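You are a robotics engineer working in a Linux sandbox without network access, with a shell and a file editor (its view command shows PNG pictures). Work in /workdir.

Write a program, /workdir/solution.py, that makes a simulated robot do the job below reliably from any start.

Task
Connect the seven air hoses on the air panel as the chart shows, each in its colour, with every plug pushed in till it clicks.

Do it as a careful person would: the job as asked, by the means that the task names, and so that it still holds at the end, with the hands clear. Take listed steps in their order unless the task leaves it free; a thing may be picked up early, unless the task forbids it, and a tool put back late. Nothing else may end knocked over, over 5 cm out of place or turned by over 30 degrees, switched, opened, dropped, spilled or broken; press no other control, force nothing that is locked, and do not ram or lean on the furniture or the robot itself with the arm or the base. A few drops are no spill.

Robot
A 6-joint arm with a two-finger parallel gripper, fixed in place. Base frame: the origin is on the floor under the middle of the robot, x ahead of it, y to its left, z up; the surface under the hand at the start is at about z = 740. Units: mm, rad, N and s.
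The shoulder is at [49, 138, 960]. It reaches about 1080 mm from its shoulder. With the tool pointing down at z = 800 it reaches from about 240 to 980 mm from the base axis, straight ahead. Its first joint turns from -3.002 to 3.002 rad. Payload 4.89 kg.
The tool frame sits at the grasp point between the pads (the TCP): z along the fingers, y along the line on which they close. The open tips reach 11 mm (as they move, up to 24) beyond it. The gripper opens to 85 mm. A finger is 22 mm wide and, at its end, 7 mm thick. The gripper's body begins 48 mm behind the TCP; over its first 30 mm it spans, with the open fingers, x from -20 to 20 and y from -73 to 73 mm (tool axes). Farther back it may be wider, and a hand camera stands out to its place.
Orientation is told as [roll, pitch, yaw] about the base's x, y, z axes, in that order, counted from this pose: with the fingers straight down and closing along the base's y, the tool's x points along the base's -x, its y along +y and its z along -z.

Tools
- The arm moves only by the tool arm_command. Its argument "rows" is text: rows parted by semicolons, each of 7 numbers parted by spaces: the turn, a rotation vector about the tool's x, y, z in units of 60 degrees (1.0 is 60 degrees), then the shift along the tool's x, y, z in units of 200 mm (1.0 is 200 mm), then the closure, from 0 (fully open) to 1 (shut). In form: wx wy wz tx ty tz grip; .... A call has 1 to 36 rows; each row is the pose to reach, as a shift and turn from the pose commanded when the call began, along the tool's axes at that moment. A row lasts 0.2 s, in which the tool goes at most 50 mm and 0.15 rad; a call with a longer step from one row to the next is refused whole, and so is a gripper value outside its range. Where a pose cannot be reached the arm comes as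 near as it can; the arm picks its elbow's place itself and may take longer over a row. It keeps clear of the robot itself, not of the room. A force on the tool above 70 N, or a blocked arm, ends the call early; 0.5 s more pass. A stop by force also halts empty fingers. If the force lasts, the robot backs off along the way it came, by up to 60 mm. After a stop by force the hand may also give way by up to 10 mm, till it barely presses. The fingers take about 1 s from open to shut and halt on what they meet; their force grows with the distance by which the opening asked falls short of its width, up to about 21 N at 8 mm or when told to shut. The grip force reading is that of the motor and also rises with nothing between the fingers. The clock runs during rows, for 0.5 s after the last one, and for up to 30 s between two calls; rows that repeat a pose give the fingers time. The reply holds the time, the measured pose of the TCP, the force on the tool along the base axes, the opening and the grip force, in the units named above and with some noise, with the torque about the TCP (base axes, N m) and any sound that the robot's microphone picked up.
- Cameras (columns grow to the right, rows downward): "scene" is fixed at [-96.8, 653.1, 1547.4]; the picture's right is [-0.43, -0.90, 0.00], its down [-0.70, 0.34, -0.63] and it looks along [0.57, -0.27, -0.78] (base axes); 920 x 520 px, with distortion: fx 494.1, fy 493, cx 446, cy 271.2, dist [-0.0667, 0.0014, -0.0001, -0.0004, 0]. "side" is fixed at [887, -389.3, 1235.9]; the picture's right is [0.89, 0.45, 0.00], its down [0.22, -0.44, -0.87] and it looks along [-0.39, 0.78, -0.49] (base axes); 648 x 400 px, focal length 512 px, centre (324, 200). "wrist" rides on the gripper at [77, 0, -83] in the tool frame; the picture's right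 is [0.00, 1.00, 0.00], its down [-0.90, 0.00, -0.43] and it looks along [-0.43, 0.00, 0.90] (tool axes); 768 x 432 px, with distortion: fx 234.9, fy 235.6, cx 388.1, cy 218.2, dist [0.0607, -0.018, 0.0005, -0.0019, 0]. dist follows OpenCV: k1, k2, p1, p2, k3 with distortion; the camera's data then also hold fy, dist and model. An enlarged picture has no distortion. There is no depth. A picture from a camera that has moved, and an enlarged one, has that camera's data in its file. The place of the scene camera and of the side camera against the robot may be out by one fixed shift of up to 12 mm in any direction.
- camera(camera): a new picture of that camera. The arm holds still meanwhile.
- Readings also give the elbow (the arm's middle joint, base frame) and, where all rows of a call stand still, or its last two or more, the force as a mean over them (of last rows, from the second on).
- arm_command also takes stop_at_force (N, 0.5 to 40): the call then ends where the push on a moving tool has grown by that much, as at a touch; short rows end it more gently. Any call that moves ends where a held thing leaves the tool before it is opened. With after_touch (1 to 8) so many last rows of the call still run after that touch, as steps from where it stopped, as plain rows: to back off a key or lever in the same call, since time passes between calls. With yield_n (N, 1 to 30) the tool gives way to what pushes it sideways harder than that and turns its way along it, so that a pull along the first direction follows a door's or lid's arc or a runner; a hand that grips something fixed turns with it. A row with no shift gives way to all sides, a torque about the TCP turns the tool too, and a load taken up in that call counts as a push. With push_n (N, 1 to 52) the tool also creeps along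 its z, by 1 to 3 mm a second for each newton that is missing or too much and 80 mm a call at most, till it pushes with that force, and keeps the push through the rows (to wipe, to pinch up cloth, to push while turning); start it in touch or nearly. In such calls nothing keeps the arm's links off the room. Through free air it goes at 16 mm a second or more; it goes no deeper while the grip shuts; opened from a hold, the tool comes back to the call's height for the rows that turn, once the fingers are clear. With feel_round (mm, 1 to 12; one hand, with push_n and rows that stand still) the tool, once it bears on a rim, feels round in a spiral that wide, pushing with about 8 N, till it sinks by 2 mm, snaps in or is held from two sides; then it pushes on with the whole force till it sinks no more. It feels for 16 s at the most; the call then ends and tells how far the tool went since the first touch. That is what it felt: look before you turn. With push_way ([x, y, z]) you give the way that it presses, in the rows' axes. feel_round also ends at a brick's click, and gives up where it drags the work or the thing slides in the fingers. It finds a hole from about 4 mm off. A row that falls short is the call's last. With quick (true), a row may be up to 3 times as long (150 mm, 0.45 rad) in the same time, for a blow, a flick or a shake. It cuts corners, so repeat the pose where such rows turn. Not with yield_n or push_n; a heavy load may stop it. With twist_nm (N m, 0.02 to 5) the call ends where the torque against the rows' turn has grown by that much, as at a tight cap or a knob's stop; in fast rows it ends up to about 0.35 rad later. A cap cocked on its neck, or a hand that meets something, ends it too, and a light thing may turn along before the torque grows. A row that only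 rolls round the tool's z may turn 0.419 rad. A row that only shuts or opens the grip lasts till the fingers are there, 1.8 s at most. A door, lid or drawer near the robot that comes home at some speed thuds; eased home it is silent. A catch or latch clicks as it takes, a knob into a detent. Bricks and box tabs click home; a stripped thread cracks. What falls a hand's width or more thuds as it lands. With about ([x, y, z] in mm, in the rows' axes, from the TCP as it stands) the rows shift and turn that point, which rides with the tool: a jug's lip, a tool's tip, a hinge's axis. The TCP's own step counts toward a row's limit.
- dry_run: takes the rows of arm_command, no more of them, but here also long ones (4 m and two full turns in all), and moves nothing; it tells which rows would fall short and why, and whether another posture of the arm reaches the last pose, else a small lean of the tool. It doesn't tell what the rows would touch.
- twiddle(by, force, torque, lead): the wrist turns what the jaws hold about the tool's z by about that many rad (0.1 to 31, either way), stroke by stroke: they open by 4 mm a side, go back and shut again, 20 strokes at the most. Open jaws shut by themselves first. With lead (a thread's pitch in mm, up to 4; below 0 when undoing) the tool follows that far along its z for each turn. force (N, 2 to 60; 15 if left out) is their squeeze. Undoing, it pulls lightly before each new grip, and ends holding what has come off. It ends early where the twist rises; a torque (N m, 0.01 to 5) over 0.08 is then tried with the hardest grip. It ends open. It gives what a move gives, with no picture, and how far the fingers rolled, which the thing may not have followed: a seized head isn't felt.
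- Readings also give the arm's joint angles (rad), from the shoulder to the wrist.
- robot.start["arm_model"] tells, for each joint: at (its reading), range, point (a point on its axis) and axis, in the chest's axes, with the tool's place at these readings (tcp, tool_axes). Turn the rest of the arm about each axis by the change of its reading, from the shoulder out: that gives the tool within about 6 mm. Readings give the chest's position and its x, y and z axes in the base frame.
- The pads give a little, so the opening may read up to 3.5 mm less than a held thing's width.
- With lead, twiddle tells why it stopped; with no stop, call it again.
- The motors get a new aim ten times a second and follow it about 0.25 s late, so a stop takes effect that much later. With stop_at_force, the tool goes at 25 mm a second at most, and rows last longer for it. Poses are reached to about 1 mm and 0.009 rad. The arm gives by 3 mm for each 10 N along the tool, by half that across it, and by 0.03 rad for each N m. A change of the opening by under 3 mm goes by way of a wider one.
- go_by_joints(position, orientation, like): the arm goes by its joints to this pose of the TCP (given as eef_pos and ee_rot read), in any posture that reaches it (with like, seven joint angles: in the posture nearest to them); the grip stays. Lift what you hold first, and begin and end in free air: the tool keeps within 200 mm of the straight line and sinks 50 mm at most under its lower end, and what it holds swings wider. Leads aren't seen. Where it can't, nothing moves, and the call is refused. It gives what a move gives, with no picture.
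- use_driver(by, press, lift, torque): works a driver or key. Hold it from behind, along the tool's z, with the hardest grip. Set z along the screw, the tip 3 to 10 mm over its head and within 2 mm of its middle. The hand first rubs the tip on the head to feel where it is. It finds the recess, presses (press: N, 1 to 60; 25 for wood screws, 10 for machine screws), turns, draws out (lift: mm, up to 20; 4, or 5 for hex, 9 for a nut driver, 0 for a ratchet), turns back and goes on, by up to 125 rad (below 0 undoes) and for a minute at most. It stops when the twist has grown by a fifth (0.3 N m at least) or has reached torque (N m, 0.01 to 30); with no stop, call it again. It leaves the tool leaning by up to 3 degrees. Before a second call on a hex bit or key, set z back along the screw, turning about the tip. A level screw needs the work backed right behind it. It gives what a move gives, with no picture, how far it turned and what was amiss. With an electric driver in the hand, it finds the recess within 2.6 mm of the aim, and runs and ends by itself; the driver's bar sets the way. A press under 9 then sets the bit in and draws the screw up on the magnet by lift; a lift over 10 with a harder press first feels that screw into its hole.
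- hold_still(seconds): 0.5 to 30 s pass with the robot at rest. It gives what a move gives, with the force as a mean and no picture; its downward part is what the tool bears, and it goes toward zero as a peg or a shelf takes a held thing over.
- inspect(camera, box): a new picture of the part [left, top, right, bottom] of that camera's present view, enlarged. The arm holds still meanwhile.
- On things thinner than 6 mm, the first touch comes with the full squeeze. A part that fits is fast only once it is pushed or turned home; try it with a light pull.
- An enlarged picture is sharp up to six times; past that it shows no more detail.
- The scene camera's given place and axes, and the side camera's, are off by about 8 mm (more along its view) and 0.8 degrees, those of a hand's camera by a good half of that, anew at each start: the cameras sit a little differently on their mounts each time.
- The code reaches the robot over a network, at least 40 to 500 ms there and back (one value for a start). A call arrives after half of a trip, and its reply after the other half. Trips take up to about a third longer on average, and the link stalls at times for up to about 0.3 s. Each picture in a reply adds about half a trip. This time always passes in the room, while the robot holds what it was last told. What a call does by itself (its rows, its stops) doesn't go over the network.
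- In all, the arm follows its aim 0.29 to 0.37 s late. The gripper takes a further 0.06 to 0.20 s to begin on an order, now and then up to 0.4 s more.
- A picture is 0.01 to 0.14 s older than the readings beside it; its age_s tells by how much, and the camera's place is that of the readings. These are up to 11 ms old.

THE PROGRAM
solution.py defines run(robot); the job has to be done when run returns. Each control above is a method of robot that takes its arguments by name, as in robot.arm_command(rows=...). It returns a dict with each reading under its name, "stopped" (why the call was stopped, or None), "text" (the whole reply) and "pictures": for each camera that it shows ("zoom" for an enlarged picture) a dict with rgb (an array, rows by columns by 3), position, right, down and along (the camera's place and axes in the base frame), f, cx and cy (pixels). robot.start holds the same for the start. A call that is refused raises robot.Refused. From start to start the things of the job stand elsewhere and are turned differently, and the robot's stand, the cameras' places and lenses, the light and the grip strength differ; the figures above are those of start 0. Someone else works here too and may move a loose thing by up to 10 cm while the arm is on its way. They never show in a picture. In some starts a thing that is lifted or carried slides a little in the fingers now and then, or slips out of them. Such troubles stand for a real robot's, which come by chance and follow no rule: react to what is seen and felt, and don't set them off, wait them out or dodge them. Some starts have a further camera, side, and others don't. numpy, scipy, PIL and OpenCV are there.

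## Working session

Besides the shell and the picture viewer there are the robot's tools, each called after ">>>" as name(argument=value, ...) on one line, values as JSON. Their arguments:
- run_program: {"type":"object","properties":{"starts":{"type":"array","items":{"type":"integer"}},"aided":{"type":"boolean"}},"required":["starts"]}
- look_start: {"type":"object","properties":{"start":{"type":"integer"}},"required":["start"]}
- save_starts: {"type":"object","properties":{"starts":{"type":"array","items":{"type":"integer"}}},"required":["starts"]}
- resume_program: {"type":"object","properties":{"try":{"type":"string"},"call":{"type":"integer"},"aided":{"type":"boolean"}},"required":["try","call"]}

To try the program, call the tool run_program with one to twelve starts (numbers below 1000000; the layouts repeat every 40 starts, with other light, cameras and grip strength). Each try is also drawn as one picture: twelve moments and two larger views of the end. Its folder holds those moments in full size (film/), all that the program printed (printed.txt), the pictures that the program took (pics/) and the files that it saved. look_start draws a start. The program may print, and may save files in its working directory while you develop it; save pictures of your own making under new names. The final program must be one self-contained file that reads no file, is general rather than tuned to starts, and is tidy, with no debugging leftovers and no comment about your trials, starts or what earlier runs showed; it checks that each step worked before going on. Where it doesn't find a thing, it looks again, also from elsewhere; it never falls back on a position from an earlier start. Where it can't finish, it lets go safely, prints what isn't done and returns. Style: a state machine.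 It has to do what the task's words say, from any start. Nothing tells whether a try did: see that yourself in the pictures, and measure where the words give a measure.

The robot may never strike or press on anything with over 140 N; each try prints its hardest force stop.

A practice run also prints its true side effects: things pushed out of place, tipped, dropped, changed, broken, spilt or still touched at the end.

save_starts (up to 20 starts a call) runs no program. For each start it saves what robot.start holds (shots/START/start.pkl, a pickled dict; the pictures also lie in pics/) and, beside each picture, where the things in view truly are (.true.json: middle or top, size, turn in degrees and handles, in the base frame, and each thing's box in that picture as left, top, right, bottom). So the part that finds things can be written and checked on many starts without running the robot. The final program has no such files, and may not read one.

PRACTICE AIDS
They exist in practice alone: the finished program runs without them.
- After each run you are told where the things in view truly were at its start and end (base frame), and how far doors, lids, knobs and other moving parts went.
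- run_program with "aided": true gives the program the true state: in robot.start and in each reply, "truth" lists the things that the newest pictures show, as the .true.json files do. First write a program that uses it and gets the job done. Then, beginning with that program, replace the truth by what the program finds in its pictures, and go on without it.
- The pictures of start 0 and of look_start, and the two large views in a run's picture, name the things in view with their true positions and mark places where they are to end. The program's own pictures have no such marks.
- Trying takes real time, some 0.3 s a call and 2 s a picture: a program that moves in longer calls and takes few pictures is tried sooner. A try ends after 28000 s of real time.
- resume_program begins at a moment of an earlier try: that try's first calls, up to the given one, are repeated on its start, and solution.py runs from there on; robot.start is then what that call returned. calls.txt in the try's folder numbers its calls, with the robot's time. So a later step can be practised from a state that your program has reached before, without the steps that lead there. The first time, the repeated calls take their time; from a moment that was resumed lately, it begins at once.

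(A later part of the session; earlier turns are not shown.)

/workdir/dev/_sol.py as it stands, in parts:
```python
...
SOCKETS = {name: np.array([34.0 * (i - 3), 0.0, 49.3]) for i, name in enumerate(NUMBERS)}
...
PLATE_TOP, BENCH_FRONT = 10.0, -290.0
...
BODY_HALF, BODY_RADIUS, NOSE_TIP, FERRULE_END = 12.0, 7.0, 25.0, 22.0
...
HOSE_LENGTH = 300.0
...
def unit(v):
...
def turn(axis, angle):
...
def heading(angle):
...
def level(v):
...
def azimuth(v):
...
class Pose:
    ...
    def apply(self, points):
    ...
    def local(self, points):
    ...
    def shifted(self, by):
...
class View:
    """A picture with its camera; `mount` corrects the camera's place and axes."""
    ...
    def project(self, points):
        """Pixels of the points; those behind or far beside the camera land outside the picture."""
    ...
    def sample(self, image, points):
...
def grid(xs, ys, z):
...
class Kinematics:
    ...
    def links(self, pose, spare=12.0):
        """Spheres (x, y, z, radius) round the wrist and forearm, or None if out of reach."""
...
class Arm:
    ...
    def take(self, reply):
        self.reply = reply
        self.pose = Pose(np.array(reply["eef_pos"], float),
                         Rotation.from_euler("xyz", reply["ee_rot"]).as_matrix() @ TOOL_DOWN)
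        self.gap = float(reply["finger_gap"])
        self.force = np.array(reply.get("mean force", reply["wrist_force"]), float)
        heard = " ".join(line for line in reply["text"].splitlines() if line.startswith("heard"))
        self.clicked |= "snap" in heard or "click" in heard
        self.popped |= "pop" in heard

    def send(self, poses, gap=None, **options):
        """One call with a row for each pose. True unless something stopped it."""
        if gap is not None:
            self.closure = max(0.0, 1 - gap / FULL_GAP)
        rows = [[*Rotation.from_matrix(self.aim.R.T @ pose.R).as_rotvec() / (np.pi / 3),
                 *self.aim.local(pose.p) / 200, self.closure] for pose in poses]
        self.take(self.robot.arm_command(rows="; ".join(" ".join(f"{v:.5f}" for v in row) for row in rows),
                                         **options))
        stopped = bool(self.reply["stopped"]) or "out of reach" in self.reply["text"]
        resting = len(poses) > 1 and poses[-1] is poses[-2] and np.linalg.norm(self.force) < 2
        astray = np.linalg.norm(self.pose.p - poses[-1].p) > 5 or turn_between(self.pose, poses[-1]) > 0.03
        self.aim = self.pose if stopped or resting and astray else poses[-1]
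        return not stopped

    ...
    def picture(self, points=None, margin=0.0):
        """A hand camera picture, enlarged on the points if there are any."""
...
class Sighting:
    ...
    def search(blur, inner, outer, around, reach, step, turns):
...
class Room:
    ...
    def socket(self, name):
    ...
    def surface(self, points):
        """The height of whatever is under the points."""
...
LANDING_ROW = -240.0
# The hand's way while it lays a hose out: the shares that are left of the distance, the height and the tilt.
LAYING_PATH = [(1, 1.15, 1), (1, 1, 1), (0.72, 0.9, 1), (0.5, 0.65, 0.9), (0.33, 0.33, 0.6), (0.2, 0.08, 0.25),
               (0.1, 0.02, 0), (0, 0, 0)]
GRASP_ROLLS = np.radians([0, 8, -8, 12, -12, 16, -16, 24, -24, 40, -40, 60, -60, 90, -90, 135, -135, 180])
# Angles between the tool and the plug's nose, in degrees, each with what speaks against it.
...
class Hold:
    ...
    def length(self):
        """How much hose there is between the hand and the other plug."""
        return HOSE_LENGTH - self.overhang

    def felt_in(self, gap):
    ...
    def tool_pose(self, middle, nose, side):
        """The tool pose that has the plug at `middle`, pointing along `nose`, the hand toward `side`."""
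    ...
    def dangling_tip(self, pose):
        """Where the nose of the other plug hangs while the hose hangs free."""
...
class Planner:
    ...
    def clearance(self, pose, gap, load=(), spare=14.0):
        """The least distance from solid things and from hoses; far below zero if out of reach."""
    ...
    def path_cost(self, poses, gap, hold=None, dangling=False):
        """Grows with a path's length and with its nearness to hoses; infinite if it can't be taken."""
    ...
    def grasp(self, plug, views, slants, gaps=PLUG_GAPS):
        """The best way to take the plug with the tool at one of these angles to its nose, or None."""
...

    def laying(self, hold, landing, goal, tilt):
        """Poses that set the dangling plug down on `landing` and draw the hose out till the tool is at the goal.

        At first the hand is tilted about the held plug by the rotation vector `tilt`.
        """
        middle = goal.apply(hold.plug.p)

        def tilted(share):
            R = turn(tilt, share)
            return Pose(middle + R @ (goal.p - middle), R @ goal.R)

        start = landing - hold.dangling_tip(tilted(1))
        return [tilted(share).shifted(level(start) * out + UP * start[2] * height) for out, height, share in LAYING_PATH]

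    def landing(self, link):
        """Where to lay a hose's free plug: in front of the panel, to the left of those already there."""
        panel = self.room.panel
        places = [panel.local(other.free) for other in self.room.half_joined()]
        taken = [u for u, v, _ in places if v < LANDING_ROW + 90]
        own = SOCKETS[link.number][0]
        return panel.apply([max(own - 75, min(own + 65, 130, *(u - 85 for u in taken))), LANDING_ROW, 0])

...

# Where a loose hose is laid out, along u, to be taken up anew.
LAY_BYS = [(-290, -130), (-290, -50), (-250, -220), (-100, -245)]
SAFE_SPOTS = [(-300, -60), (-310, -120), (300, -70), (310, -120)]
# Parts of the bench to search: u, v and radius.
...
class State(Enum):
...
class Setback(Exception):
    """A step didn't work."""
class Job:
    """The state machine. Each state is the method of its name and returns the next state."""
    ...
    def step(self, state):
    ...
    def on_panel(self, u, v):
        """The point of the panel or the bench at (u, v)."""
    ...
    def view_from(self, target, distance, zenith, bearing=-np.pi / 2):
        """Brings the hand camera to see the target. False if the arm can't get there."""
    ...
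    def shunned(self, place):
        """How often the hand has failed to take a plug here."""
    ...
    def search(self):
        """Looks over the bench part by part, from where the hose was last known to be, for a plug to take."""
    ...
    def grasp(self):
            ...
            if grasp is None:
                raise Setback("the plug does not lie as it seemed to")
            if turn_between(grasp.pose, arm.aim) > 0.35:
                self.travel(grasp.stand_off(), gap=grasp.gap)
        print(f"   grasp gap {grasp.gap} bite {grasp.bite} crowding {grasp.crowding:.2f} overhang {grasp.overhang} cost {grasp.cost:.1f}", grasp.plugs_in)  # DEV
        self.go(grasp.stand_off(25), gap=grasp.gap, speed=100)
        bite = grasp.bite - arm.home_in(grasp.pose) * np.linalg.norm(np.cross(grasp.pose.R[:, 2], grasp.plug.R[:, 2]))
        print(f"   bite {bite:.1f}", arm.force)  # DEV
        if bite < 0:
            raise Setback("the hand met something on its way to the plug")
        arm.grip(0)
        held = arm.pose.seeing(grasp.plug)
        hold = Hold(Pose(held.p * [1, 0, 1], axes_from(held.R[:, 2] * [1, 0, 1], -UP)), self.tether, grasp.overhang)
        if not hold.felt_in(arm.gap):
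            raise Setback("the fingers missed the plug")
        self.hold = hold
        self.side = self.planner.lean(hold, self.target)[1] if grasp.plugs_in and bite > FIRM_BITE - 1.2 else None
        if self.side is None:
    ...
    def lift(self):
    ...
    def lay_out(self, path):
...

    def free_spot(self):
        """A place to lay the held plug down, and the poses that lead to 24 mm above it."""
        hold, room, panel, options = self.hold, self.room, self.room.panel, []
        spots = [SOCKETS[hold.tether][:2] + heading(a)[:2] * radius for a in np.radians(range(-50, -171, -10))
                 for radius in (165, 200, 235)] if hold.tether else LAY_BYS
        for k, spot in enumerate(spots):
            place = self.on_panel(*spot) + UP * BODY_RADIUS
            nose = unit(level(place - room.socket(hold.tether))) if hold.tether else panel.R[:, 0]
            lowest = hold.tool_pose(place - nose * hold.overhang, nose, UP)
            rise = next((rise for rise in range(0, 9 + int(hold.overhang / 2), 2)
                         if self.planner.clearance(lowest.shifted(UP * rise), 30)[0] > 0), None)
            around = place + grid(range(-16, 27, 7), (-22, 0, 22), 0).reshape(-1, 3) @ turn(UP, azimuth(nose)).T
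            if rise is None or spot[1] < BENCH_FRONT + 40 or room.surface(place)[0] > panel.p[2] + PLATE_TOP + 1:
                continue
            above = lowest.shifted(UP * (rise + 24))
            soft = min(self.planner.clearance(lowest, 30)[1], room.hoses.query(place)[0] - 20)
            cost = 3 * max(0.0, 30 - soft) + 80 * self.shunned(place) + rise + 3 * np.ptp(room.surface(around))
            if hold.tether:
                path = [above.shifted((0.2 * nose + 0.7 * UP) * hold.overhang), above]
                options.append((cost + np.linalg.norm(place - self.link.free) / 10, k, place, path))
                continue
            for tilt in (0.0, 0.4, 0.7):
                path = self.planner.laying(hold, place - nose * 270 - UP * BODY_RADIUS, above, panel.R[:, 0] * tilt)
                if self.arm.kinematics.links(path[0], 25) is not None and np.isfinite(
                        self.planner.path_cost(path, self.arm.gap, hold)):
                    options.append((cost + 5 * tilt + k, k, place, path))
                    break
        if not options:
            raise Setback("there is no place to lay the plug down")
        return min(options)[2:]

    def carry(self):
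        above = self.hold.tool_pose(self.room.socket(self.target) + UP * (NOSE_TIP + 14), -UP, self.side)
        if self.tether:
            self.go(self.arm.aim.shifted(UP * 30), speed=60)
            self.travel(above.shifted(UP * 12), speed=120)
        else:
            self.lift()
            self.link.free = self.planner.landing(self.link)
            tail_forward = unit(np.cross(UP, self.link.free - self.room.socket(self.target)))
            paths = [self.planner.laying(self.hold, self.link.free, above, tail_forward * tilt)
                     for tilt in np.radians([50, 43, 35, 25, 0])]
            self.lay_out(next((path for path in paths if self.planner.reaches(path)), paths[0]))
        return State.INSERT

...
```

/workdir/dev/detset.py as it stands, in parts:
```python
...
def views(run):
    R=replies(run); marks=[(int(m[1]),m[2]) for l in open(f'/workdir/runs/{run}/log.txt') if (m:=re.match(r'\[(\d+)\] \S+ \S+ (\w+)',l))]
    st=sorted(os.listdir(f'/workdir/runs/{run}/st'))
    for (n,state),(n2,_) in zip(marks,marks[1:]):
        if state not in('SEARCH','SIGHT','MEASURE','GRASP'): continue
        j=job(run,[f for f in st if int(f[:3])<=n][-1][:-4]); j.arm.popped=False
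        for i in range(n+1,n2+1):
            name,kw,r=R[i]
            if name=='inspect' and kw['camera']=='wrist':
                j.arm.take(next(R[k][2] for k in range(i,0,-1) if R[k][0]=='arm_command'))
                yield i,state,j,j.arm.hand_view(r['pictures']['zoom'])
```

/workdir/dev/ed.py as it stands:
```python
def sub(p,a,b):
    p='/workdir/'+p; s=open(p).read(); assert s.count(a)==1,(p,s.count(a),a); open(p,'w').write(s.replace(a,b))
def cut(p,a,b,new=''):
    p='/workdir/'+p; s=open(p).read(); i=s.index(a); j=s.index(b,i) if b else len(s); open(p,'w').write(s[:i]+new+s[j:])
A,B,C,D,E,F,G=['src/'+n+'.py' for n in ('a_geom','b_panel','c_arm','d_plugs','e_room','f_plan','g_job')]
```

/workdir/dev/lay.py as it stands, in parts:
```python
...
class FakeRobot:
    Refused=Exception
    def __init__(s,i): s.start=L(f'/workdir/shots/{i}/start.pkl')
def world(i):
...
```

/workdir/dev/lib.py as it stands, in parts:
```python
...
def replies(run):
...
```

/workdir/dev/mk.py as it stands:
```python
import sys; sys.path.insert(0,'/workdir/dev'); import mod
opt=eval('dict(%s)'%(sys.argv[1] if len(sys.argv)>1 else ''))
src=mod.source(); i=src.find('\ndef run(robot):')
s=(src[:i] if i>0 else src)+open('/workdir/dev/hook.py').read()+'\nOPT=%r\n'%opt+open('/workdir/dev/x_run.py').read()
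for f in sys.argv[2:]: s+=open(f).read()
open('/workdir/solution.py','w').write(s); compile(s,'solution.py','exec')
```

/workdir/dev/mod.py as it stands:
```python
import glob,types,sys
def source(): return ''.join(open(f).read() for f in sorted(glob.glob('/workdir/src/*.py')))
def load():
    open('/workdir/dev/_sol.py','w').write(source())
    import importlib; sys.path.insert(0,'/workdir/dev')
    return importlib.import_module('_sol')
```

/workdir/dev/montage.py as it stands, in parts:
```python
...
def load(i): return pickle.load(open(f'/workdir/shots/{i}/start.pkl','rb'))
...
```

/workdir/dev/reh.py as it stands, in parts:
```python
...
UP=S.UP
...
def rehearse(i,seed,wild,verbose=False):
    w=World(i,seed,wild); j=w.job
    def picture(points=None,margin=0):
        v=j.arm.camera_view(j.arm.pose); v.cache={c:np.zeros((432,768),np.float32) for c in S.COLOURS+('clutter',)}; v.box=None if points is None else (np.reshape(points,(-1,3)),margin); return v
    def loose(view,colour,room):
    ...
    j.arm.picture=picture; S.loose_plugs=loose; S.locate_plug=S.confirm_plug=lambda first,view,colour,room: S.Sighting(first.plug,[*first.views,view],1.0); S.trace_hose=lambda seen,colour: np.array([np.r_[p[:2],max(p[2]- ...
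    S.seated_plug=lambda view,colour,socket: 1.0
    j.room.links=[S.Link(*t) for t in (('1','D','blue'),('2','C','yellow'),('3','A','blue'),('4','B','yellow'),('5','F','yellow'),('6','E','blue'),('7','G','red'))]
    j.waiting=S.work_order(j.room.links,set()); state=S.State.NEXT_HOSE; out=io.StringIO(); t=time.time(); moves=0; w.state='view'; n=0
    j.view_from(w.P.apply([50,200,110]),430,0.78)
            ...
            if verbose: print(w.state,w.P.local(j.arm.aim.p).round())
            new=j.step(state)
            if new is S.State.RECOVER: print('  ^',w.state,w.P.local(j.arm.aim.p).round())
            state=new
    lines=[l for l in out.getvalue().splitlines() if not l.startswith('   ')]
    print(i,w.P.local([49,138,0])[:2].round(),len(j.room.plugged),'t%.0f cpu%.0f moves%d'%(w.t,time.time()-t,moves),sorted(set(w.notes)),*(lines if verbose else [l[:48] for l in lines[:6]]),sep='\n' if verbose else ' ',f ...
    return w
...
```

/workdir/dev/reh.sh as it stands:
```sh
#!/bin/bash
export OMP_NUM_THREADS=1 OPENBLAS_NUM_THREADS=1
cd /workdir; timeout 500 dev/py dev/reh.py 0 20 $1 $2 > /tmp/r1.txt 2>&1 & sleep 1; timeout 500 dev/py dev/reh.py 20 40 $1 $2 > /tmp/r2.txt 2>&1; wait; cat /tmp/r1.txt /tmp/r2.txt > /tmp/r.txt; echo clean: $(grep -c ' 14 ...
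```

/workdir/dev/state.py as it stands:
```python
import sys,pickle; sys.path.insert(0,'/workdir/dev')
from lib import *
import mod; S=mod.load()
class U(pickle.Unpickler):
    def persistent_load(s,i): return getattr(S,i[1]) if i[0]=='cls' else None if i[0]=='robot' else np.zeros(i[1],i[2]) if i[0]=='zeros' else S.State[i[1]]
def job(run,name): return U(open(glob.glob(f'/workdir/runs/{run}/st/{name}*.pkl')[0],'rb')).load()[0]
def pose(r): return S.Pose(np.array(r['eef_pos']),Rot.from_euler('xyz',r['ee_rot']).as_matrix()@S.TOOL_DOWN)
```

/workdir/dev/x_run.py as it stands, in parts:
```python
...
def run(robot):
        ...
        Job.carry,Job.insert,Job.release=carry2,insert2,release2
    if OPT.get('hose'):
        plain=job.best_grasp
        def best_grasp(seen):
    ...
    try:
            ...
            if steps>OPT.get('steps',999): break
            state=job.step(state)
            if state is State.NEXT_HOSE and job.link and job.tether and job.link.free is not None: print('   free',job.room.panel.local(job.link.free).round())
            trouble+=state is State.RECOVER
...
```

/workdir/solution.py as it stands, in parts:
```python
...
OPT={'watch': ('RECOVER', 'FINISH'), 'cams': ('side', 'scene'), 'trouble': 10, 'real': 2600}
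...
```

View /workdir/view/a.jpg

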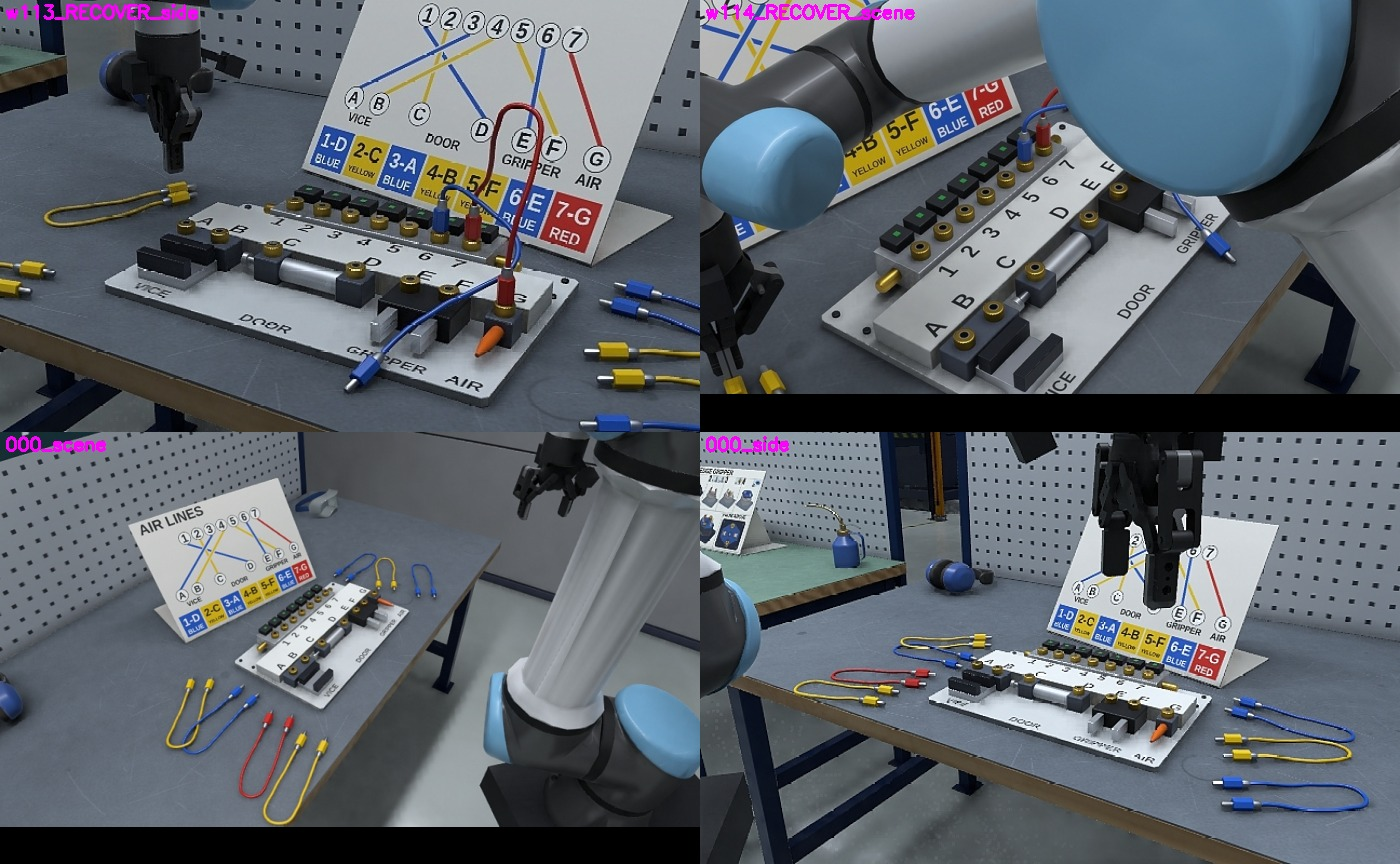

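```bash
cd /workdir; grep -v "press\|check" runs/024_start87/log.txt | sed -n '/SEARCH 4B/,/SEARCH 3A/p' | head -40 | cut -c1-150; python3 dev/tile.py view/a.jpg 2 700 runs/024_start87/w218_RECOVER_side.jpg runs/024_start87/w219_RECOVER_scene.jpg runs/024_start87/film/06_417s.png runs/024_start87/film/07_585s.png
```

```text
[194] t=375 real=412 SEARCH 4B 
[197] t=381 real=417 SIGHT 4B 
[199] t=384 real=420 MEASURE 4B 
   located ('(-280.4 22.2 7.0) yaw 69 pitch 2', np.float64(0.87))
[201] t=388 real=424 GRASP 4B (-280.4 22.2 7.0) yaw 69 pitch 2 m0.87
   grasp gap 18 bite 5.0 crowding 0.00 overhang 38.0 cost 2.0 False
   bite 5.5 [-1.2 -0.5  2.3]
[207] t=402 real=435 MOVE_HOSE 4B held [ 2.52  0.   18.52] slant 90 gap 3.6
[213] t=421 real=457 SIGHT 4B 
SIGHT: the plug is not where it was expected
[218] t=430 real=464 RECOVER 4B 
[220] t=430 real=467 SEARCH 4B 
[226] t=442 real=478 SIGHT 4B 
[228] t=446 real=482 MEASURE 4B 
   located ('(263.5 -71.8 6.9) yaw -151 pitch 2', np.float64(1.0))
[230] t=451 real=486 GRASP 4B (263.5 -71.8 6.9) yaw -151 pitch 2 m1.00
   located ('(263.2 -71.6 7.0) yaw -150 pitch -0', np.float64(0.97))
   grasp gap 32 bite 6.0 crowding 0.00 overhang 0.0 cost 2.1 False
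   bite 5.7 [-0.2 -0.9  0.2]
[237] t=462 real=496 MOVE_HOSE 4B held [ 2.69 -0.   21.9 ] slant 75 gap 16.1
[244] t=488 real=522 SIGHT 4B 
[247] t=495 real=527 MEASURE 4B 
   located ('(-290.4 -132.5 9.2) yaw 7 pitch 16', np.float64(0.98))
[249] t=500 real=530 GRASP 4B (-290.4 -132.5 9.2) yaw 7 pitch 16 m0.98
   located ('(-290.4 -131.0 8.0) yaw 1 pitch 5', np.float64(0.89))
   grasp gap 32 bite 7.5 crowding 0.03 overhang 0.0 cost 1.8 True
   bite 7.2 [ 0.9  0.3 -0.4]
[256] t=512 real=538 CARRY 4B held [-1.13  0.   24.23] slant 45 gap 16.0
[260] t=531 real=561 INSERT 4B held [-1.13  0.   24.23] slant 45 gap 16.0
[267] t=541 real=570 RELEASE 4B held [-1.13  0.   24.23] slant 45 gap 16.0
[270] t=545 real=573 NOTE_END 4B 
   free [  55. -221.   15.]
[273] t=552 real=578 NEXT_HOSE 4B 
[273] t=552 real=578 SEARCH 3A 
```

View /workdir/view/a.jpg

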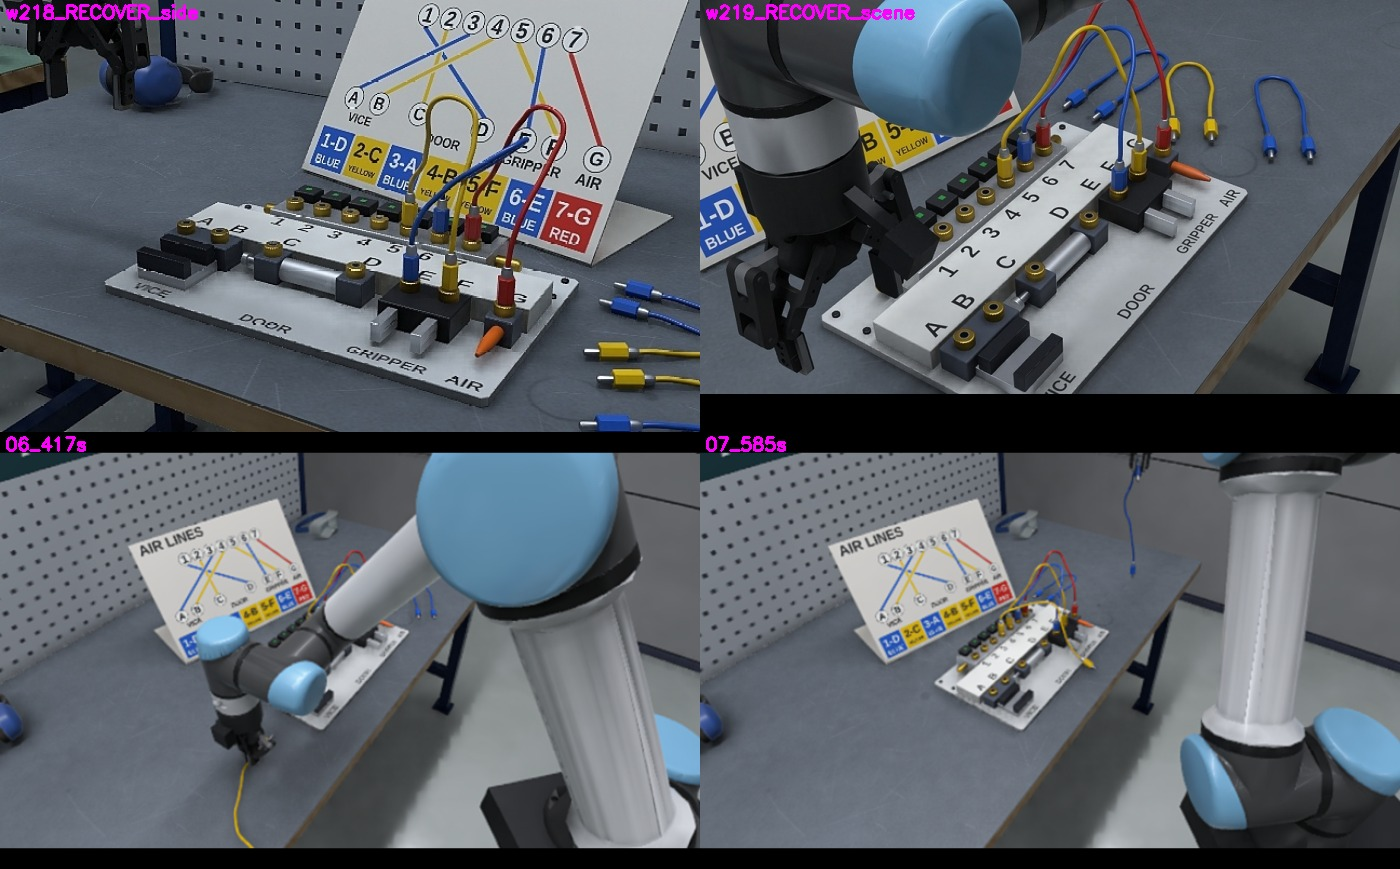

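```bash
cd /workdir; dev/py - <<'EOF'
from state import *
run='024_start87'; R=replies(run); j=job(run,'207_MOVE'); P=j.room.panel
prev=pose(R[207][2])
for i in range(207,214):
    n,kw,r=R[i]
    if n!='arm_command': continue
    p=pose(r); rows=[np.array(x.split(),float) for x in kw['rows'].split(';')]
    pts=[P.local(prev.apply(x[3:6]*200)).round().astype(int).tolist() for x in rows]
    print(i,round(r['clock']),P.local(p.p).round(),'z',(P.R.T@p.R[:,2]).round(2),'nose',(P.R.T@p.R@j.hold.plug.R[:,2]).round(2),r['wrist_force'],r['finger_gap'],len(rows),pts[::5] if i>207 else '')
    prev=p
import json
for f in ('06_417s',):
    im=cv2.imread(f'/workdir/runs/{run}/film/{f}.png'); v=S.View(R[0][2]['pictures']['scene']); print(im.shape,v.size)
    for u in range(-700,-199,100):
        for vv in range(-300,1,50):
            px=v.project(P.apply([u,vv,0]))*im.shape[1]/v.size[0]; cv2.circle(im,tuple(px.round().astype(int).tolist()),2,(0,0,255),-1)
            if vv==0 or u==-200: cv2.putText(im,str(u if vv==0 else vv),tuple(px.round().astype(int).tolist()),0,0.35,(0,255,0))
    cv2.imwrite('/workdir/view/a.jpg',cv2.resize(im[230:,:520],None,fx=2,fy=2))
EOF
```

```text
207 402 [-297.  -17.   25.] z [ 0.04  0.1  -0.99] nose [0.36 0.93 0.11] [-0.4, 0.0, 1.0] 3.6 2 
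208 406 [-297.  -14.  372.] z [-0.   -0.01 -1.  ] nose [ 0.36  0.93 -0.01] [0.3, -0.3, -0.1] 3.6 16 [[-297, -17, 33], [-297, -16, 149], [-296, -14, 273], [-296, -13, 372]]
209 410 [-525. -130.  347.] z [-0.   -0.01 -1.  ] nose [1. 0. 0.] [0.3, 1.4, -0.6] 3.6 18 [[-304, -18, 372], [-410, -71, 360], [-518, -126, 348], [-526, -130, 347]]
210 415 [-330. -131.   49.] z [-0.01 -0.   -1.  ] nose [ 1.  0. -0.] [0.7, 0.2, 0.1] 3.6 22 [[-525, -130, 340], [-474, -130, 284], [-422, -130, 205], [-387, -131, 116], [-336, -131, 51]]
211 417 [-330. -130.   25.] z [-0.01 -0.   -1.  ] nose [ 1.  0. -0.] [-0.7, -0.3, -0.4] 3.6 5 [[-330, -131, 44]]
212 419 [-330. -130.   24.] z [-0.01 -0.   -1.  ] nose [ 1.  0. -0.] [-0.2, -0.2, 0.5] 18.3 2 [[-330, -130, 25]]
213 421 [-329. -130.   69.] z [-0.01 -0.   -1.  ] nose [ 1.  0. -0.] [-0.2, -0.5, 0.0] 18.3 5 [[-330, -130, 29]]
(400, 640, 3) [920 520]
```

View /workdir/view/a.jpg

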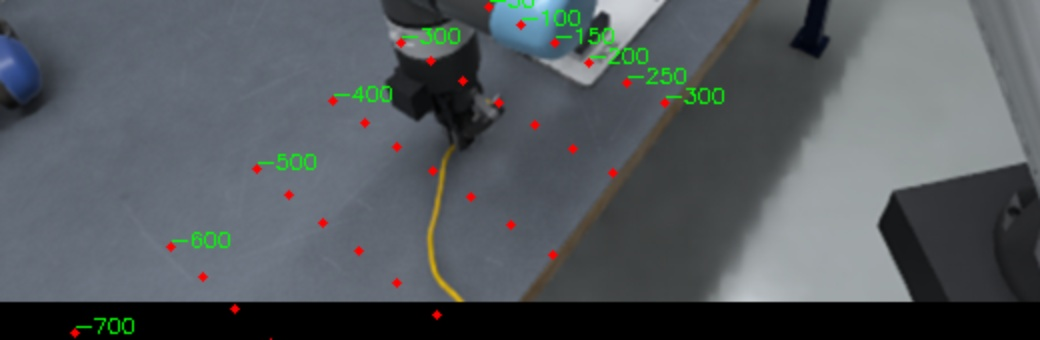

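```bash
cd /workdir; dev/py - <<'EOF'
from state import *
import re,os
for run in sorted(os.listdir('/workdir/runs')):
    if run[:3] not in ('021','022','024'): continue
    L=[l.rstrip() for l in open(f'/workdir/runs/{run}/log.txt')]; out=[]
    for i,l in enumerate(L):
        m=re.match(r'\[(\d+)\].* MOVE_HOSE (\w+) .*slant (\d+) gap (\S+)',l)
        if not m: continue
        j=job(run,f'{int(m[1]):03d}_MOVE')
        if j.hold.tether: continue
        nx=next((x for x in L[i+1:] if x.startswith('[')),'')
        if 'SIGHT' not in nx: continue
        j2=job(run,f'{int(nx.split()[0][1:-1]):03d}_SIGHT'); w=j2.room.panel.local(j2.link.free)
        loc=next((x for x in L[i+1:i+6] if 'located' in x and 'None' not in x),None)
        g=loc and re.search(r"\((\S+) (\S+) (\S+)\) yaw (\S+)",loc.replace("('",''))
        g=loc and re.search(r"\(([-\d.]+) ([-\d.]+) ([-\d.]+)\) yaw (\S+)",loc)
        out.append(('h' if float(m[4])<12 else 'p')+'@%.0f:'%w[1]+(f'{float(g[1])-w[0]:.0f},{float(g[2])-w[1]:.0f},y{g[4]}' if g else 'lost'))
    print(run,*out)
# where other things stand: top views of the scene pictures
from lay import world
acc=[]
for i in range(40):
    st=pickle.load(open(f'/workdir/shots/{i}/start.pkl','rb')); P=world(i).room.panel
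    v=S.View(st['pictures']['scene']); pts=P.apply(S.grid(np.arange(-900,700,2.),np.arange(450,-400,-2.),0)); im=v.sample(v.rgb,pts).astype(np.float32)
    acc.append(im)
acc=np.array(acc); sat=acc.max(-1)-acc.min(-1); k=sat.argmax(0); im=np.take_along_axis(acc,k[None,:,:,None],0)[0].astype(np.uint8)[:,:,::-1].copy()
for u in range(-800,700,100): cv2.putText(im,str(u),((u+900)//2-12,420),0,0.35,(0,255,0)); cv2.line(im,((u+900)//2,400),((u+900)//2,410),(0,255,0))
for v in range(-300,401,100): cv2.putText(im,str(v),(2,(450-v)//2+3),0,0.35,(0,255,0))
cv2.imwrite('/workdir/view/a.jpg',cv2.resize(im,None,fx=1.5,fy=1.5))
EOF
```

```text
021_start104 p@-130:-1,-2,y-1 p@-130:-2,-3,y6 p@-130:-2,0,y-3 p@-130:-2,1,y-4
021_start41
021_start43 p@-130:0,1,y1 p@-130:-4,2,y21
021_start45 p@-130:-1,-1,y-2 p@-130:-2,0,y-0
021_start62 p@-130:1,-2,y25
021_start63 p@-130:1,1,y-3 p@-130:-21,-34,y81
021_start68
021_start77 p@-130:-4,-13,y16 p@-130:-1,-2,y0Traceback (most recent call last):
  File "<stdin>", line 9, in <module>
  File "/workdir/dev/state.py", line 6, in job
    def job(run,name): return U(open(glob.glob(f'/workdir/runs/{run}/st/{name}*.pkl')[0],'rb')).load()[0]
                                     ~~~~~~~~~~~~~~~~~~~~~~~~~~~~~~~~~~~~~~~~~~~~~~~~^^^
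IndexError: list index out of range
```

View /workdir/view/a.jpg

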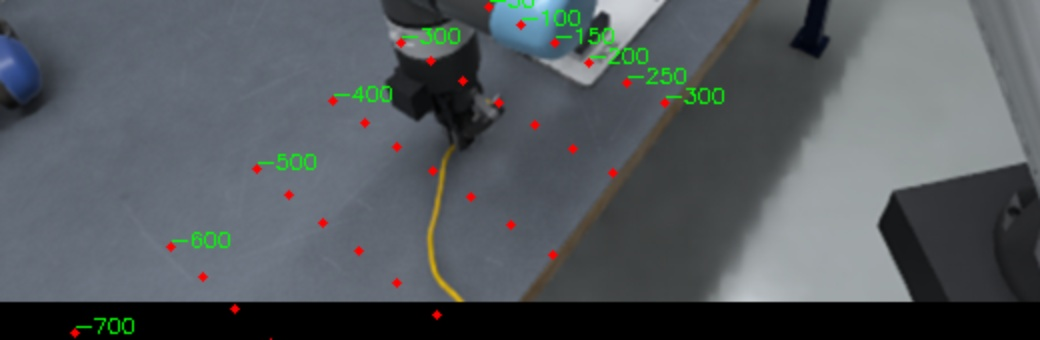

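```bash
cd /workdir; dev/py - <<'EOF'
from state import *
import re,os
def near(run,n,name): return job(run,min((f for f in os.listdir(f'/workdir/runs/{run}/st') if name in f),key=lambda f:abs(int(f.split('_')[0])-n))[:-4])
for run in sorted(os.listdir('/workdir/runs')):
    if run[:3] not in ('022','024'): continue
    L=[l.rstrip() for l in open(f'/workdir/runs/{run}/log.txt')]; out=[]
    for i,l in enumerate(L):
        m=re.match(r'\[(\d+)\].* MOVE_HOSE (\w+) .*slant (\d+) gap (\S+)',l)
        if not m: continue
        j=near(run,int(m[1]),'MOVE')
        if j.hold.tether: continue
        nx=next((x for x in L[i+1:] if x.startswith('[')),'')
        if 'SIGHT' not in nx: continue
        j2=near(run,int(nx.split()[0][1:-1]),'SIGHT'); w=j2.room.panel.local(j2.link.free)
        loc=next((x for x in L[i+1:i+6] if 'located' in x and 'None' not in x),None)
        g=loc and re.search(r"\(([-\d.]+) ([-\d.]+) ([-\d.]+)\) yaw (\S+)",loc)
        out.append(('h' if float(m[4])<12 else 'p')+'@%.0f:'%w[1]+(f'{float(g[1])-w[0]:.0f},{float(g[2])-w[1]:.0f},y{g[4]}' if g else 'lost'))
    print(run,*out)
from lay import world
acc=[]
for i in range(40):
    st=pickle.load(open(f'/workdir/shots/{i}/start.pkl','rb')); P=world(i).room.panel
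    v=S.View(st['pictures']['scene']); pts=P.apply(S.grid(np.arange(-900,700,2.),np.arange(450,-400,-2.),0)); im=v.sample(v.rgb,pts).astype(np.float32)
    acc.append(im)
acc=np.array(acc); sat=acc.max(-1)-acc.min(-1); k=sat.argmax(0); im=np.take_along_axis(acc,k[None,:,:,None],0)[0].astype(np.uint8)[:,:,::-1].copy()
for u in range(-800,700,100): cv2.putText(im,str(u),((u+900)//2-12,420),0,0.35,(0,255,0)); cv2.line(im,((u+900)//2,400),((u+900)//2,410),(0,255,0))
for v in range(-300,401,100): cv2.putText(im,str(v),(2,(450-v)//2+3),0,0.35,(0,255,0))
cv2.imwrite('/workdir/view/a.jpg',cv2.resize(im,None,fx=1.4,fy=1.4))
EOF
```

```text
022_start104 p@-130:-1,-1,y0 h@-130:-50,-45,y61 p@-130:-1,-0,y-2 p@-130:-1,-1,y-0 h@-130:-4,-4,y-7 p@-130:-4,-6,y-20
022_start41 h@-130:-1,1,y-11 h@-130:-1,-1,y14 p@-130:4,2,y-26
022_start62 h@-130:12,-10,y1 h@-130:-2,-1,y18 h@-130:-1,-1,y6 p@-130:1,-1,y0
022_start77 h@-130:0,0,y-1 p@-130:-0,-1,y2 h@-130:-1,-0,y-17
024_start82 p@-130:-1,-1,y-30
024_start84 p@-130:-1,-0,y-1
024_start86 p@-130:4,-2,y25 p@-130:-2,-7,y-6
024_start87 h@-130:lost p@-130:-0,-2,y7 p@-130:-11,-39,y77
024_start90 p@-130:0,-0,y-7 p@-130:-2,-6,y-21
024_start91 p@-130:-0,1,y-1 p@-130:-0,-0,y-5
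024_start92 p@-130:-1,1,y-3
024_start93
```

View /workdir/view/a.jpg

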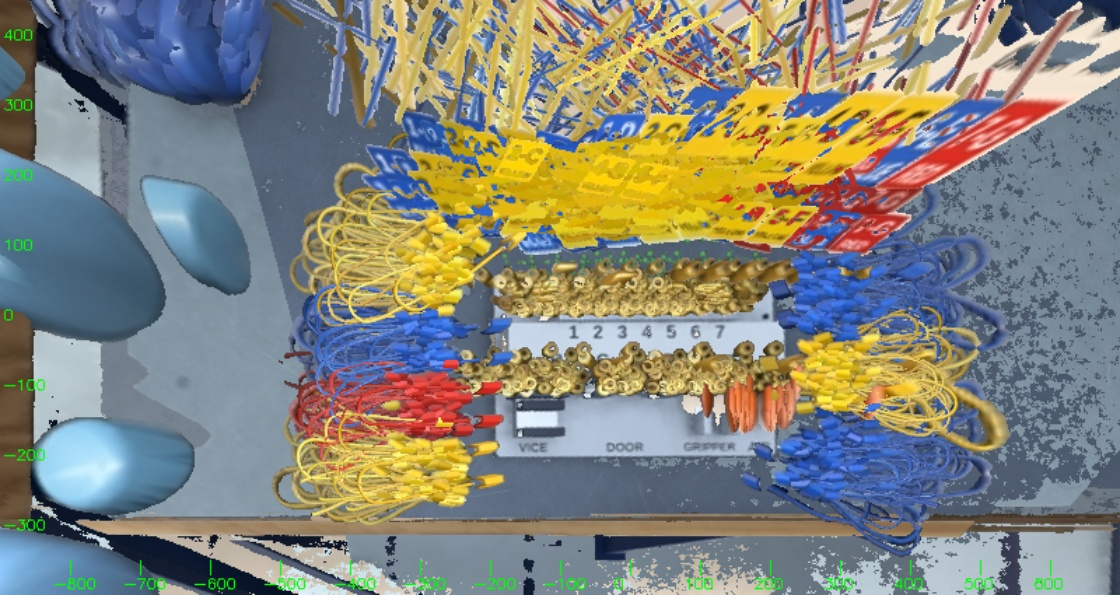

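```bash
cd /workdir; dev/py - <<'EOF'
from state import *
from lay import world
tiles=[];ends=[]
for i in range(40):
    st=pickle.load(open(f'/workdir/shots/{i}/start.pkl','rb')); P=world(i).room.panel
    if 'side' not in st['pictures']: continue
    v=S.View(st['pictures']['side']); pts=P.apply(S.grid(np.arange(-1000,-200,4.),np.arange(400,-400,-4.),0)); im=v.sample(v.rgb,pts)[:,:,::-1].copy()
    for u in (-800,-700,-600): cv2.line(im,((u+1000)//4,0),((u+1000)//4,12),(0,255,0)); cv2.line(im,((u+1000)//4,95),((u+1000)//4,105),(0,255,0))
    cv2.putText(im,str(i),(170,195),0,0.45,(0,255,255)); tiles.append(im)
print(len(tiles)); tiles=tiles[:21]+[tiles[0]*0]*(21-len(tiles[:21]))
cv2.imwrite('/workdir/view/a.jpg',np.vstack([np.hstack(tiles[k:k+7]) for k in range(0,21,7)]))
EOF
```

```text
40
```

View /workdir/view/a.jpg

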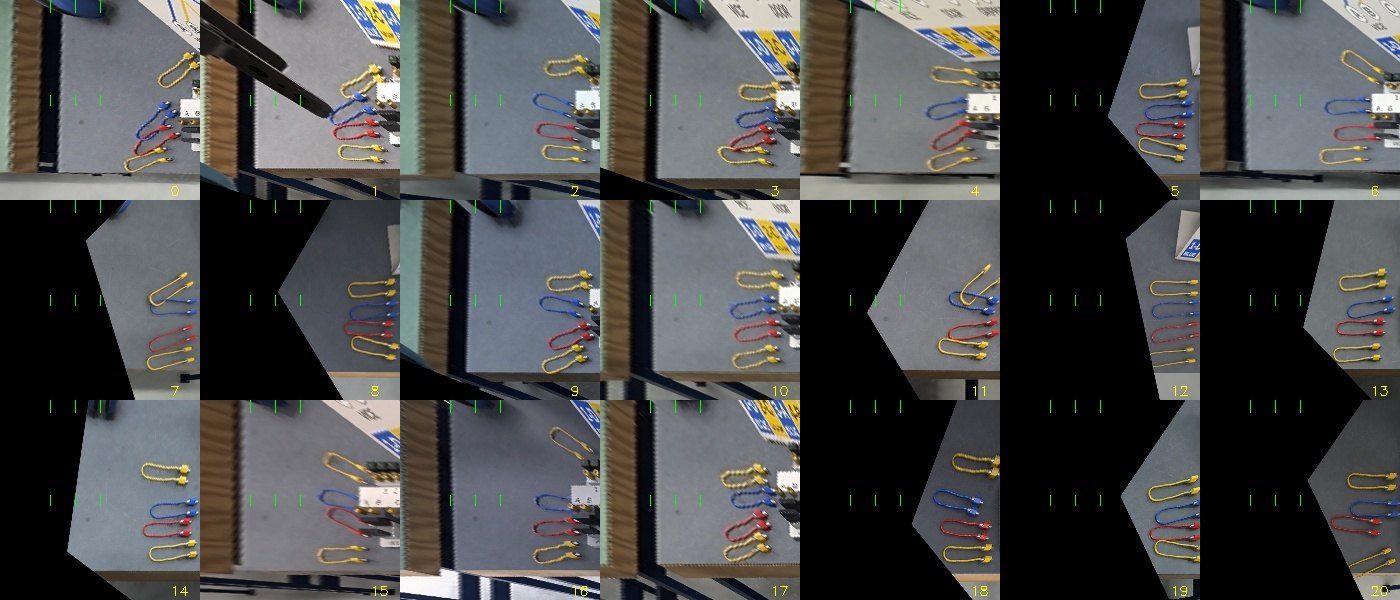

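```bash
cd /workdir; dev/py - <<'EOF'
from ed import *
cut(F,"# The hand's way while it lays","GRASP_ROLLS",'''# The hand's ways while it lays a hose out, slack or taut: the shares left of the distance, the height and the tilt.
SLACK_PATH = [(1, 1.15, 1), (1, 1, 1), (0.72, 0.9, 1), (0.5, 0.65, 0.9), (0.33, 0.33, 0.6), (0.2, 0.08, 0.25),
              (0.1, 0.02, 0), (0, 0, 0)]
TAUT_PATH = [(1, 1.15, 1), (1, 1, 1), (0.78, 0.92, 1), (0.4, 0.53, 0.7), (0.08, 0.14, 0.1), (0, 0, 0)]
''')
sub(F,"def laying(self, hold, landing, goal, tilt):","def laying(self, hold, landing, goal, tilt, shape):")
sub(F,"in LAYING_PATH]","in shape]")
sub(G,"above, tail_forward * tilt)\n","above, tail_forward * tilt, SLACK_PATH)\n")
cut(G,"# Where a loose hose is laid out","SAFE_SPOTS",'''# A loose hose that is to be taken up anew is laid out from LAY_BY_START, far from the bench's edges, to a lay-by.
LAY_BY_START, LAY_BYS = (-610, -10), [(-265, -90), (-265, -150), (-262, -30), (-280, -200)]
''')
sub(G,'''            nose = unit(level(place - room.socket(hold.tether))) if hold.tether else panel.R[:, 0]
''','''            nose = unit(level(place - origin))
''')
sub(G,'''        for k, spot in enumerate(spots):
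''','''        origin = room.socket(hold.tether) if hold.tether else self.on_panel(*LAY_BY_START)
        for k, spot in enumerate(spots):
''')
sub(G,"self.planner.laying(hold, place - nose * 270 - UP * BODY_RADIUS, above, panel.R[:, 0] * tilt)","self.planner.laying(hold, origin, above, nose * tilt, TAUT_PATH)")
sub(F,'''        return HOSE_LENGTH - self.overhang
''','''        return HOSE_LENGTH - max(0.0, self.overhang - 11)
''')
# rehearsal: report the lay-by taken
sub('dev/reh.py',"            new=j.step(state)\n","            new=j.step(state)\n            if state is S.State.MOVE_HOSE and new is S.State.SIGHT and not j.tether: spots.append(int(w.P.local(j.link.free)[1].round()))\n")
sub('dev/reh.py',"moves=0; w.state='view'","moves=0; spots=[]; w.state='view'")
sub('dev/reh.py',"time.time()-t,moves),","time.time()-t,moves),*spots,")
EOF
timeout 560 dev/reh.sh 2 0.5 2>&1 | cut -c1-170; grep -o " -[0-9]*" /tmp/r.txt | grep -x " -90\| -150\| -30\| -200" | sort | uniq -c
```

```text
clean: 33
5 [-317. -724.] 14 t847 cpu15 moves3 -90 -90 -90 [('hose', '1')]
18 [-217. -729.] 14 t827 cpu15 moves3 -150 -30 -90 [('hose', '4')]
23 [-158. -763.] 12 t1182 cpu41 moves15 -90 [('LET_GO2', 'hit'), ('LET_GO4', 'hit'), ('hose', '2'), ('hose', '4')] MOVE_HOSE: there is no place to lay the plug dow   ^ MO
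24 [-302. -752.] 14 t885 cpu14 moves4 -90 -90 -90 -90 [('hose', '1')]
29 [-154. -784.] 12 t1231 cpu27 moves15 -30 -30 [('LET_GO1', 'hit'), ('LET_GO2', 'hit'), ('LET_GO4', 'hit'), ('hose', '2')] MOVE_HOSE: there is no place to lay the plug d
32 [-391. -675.] 14 t843 cpu17 moves3 -90 -90 -90 [('hose', '1')]
35 [-385. -696.] 14 t891 cpu19 moves4 -90 -90 -90 -90 [('hose', '4')]
      1  -150
      5  -30
     61  -90
```

```bash
cd /workdir; dev/py - <<'EOF'
from ed import *
cut(G,"# A loose hose that is to be taken up anew","SAFE_SPOTS",'''# A loose hose that is to be taken up anew is laid out from one of the starts, far from the bench's edges, to a lay-by.
LAY_BY_STARTS = [(-610, -10), (-600, -70), (-550, -80)]
LAY_BYS = [(-265, -90), (-265, -150), (-262, -30), (-280, -200)]
''')
cut(G,"    def free_spot(self):","    def carry(self):",'''    def free_spot(self):
        """A place to lay the held plug down, and the poses that lead to 24 mm above it."""
        hold, room, options = self.hold, self.room, []
        if hold.tether:
            start = SOCKETS[hold.tether][:2]
            ways = [(start, start + heading(a)[:2] * radius) for a in np.radians(range(-50, -171, -10))
                    for radius in (135, 165, 200, 235)]
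        else:
            ways = itertools.product(LAY_BY_STARTS, LAY_BYS)
        for k, (start, spot) in enumerate(ways):
            origin, place = self.on_panel(*start), self.on_panel(*spot) + UP * BODY_RADIUS
            nose = unit(level(place - origin))
            lowest = hold.tool_pose(place - nose * hold.overhang, nose, UP)
            rise = next((rise for rise in range(0, 9 + int(hold.overhang / 2), 2)
                         if self.planner.clearance(lowest.shifted(UP * rise), 30)[0] > 0), None)
            if rise is None or spot[1] < BENCH_FRONT + 40 or room.surface(place)[0] > room.panel.p[2] + PLATE_TOP + 1:
                continue
            around = place + grid(range(-16, 27, 7), (-22, 0, 22), 0).reshape(-1, 3) @ turn(UP, azimuth(nose)).T
            soft = min(self.planner.clearance(lowest, 30)[1], room.hoses.query(place)[0] - 20)
            cost = 3 * max(0.0, 30 - soft) + 80 * self.shunned(place) + rise + 3 * np.ptp(room.surface(around))
            above = lowest.shifted(UP * (rise + 24))
            if hold.tether:
                path = [above.shifted((0.2 * nose + 0.7 * UP) * hold.overhang), above]
                options.append((cost + np.linalg.norm(place - self.link.free) / 10, k, place, path))
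            elif path := self.planner.drawing_out(hold, origin, above, nose):
                options.append((cost + 2 * k, k, place, path))
        if not options:
            raise Setback("there is no place to lay the plug down")
        return min(options)[2:]

''')
sub(F,"    def landing(self, link):",'''    def drawing_out(self, hold, landing, goal, nose):
        """Poses that lay the hose out taut, with the hand tilted no more than the arm's reach asks for, or None."""
        for tilt in (0.0, 0.4, 0.7, 0.95):
            path = self.laying(hold, landing, goal, nose * tilt, TAUT_PATH)
            if self.arm.kinematics.links(path[0], 20) is not None and np.isfinite(
                    self.path_cost(path, self.arm.gap, hold)):
                return path
        return None

    def landing(self, link):''')
sub('dev/reh.py',"spots.append(int(w.P.local(j.link.free)[1].round()))","spots.append('%d/%d'%(w.P.local(j.link.free)[1].round(),w.P.local(w.landed)[0].round()))")
sub('dev/reh.py',"    S.seated_plug=lambda","    lo=j.lay_out\n    def lay_out(path): w.landed=j.hold.dangling_tip(path[1]); lo(path)\n    j.lay_out=lay_out\n    S.seated_plug=lambda")
EOF
timeout 560 dev/reh.sh 2 0.5 2>&1 | cut -c1-170; grep -o " -[0-9]*/-[0-9]*" /tmp/r.txt | sort | uniq -c
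```

```text
clean: 35
5 [-317. -724.] 14 t847 cpu17 moves3 -90/-610 -90/-610 -90/-610 [('hose', '1')]
18 [-217. -729.] 14 t827 cpu13 moves3 -150/-610 -90/-610 -90/-610 [('hose', '4')]
24 [-302. -752.] 14 t885 cpu17 moves4 -90/-610 -90/-610 -90/-610 -90/-610 [('hose', '1')]
32 [-391. -675.] 14 t843 cpu14 moves3 -90/-610 -90/-610 -90/-610 [('hose', '1')]
35 [-385. -696.] 14 t891 cpu17 moves4 -90/-610 -90/-610 -90/-610 -90/-610 [('hose', '4')]
      2  -150/-600
      1  -150/-610
      3  -30/-610
      1  -90/-600
     66  -90/-610
```

```bash
cd /workdir; dev/py - <<'EOF'
from ed import *
sub(G,"        if bite < 0:\n","        if bite < (0 if grasp.overhang else min(3, grasp.bite - 1.5)):\n")
sub('dev/x_run.py',"            state=job.step(state)\n",'''            was=state; state=job.step(state)
            if was in (State.MOVE_HOSE,State.LET_GO) and state is not State.RECOVER and not job.tether and OPT.get('layby'):
                job.view_from(job.on_panel(-440,-80),430,0.3); v=job.arm.picture(); im=v.sample(v.rgb,job.room.panel.apply(grid(np.arange(-760,-160,2.),np.arange(160,-340,-2.),4)))
                cv2.imwrite(f'lay{robot.n:03d}.jpg',im[:,:,::-1])
''')
sub('dev/x_run.py',"    if OPT.get('hose'):\n",'''    if OPT.get('letgo'):
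        spot0=Job.free_spot; left=set(OPT['letgo'])
        def spot2(s):
            if s.target in left: left.remove(s.target); (s.tether or s.lift()); raise Setback('staged no place')
            return spot0(s)
        Job.free_spot=spot2
    if OPT.get('hose'):
''')
EOF
python3 dev/mk.py "watch=('RECOVER','FINISH'),cams=('side','scene'),trouble=8,real=2400,hose='765432B',letgo='3B',layby=1"
```

```text
(no output)
```

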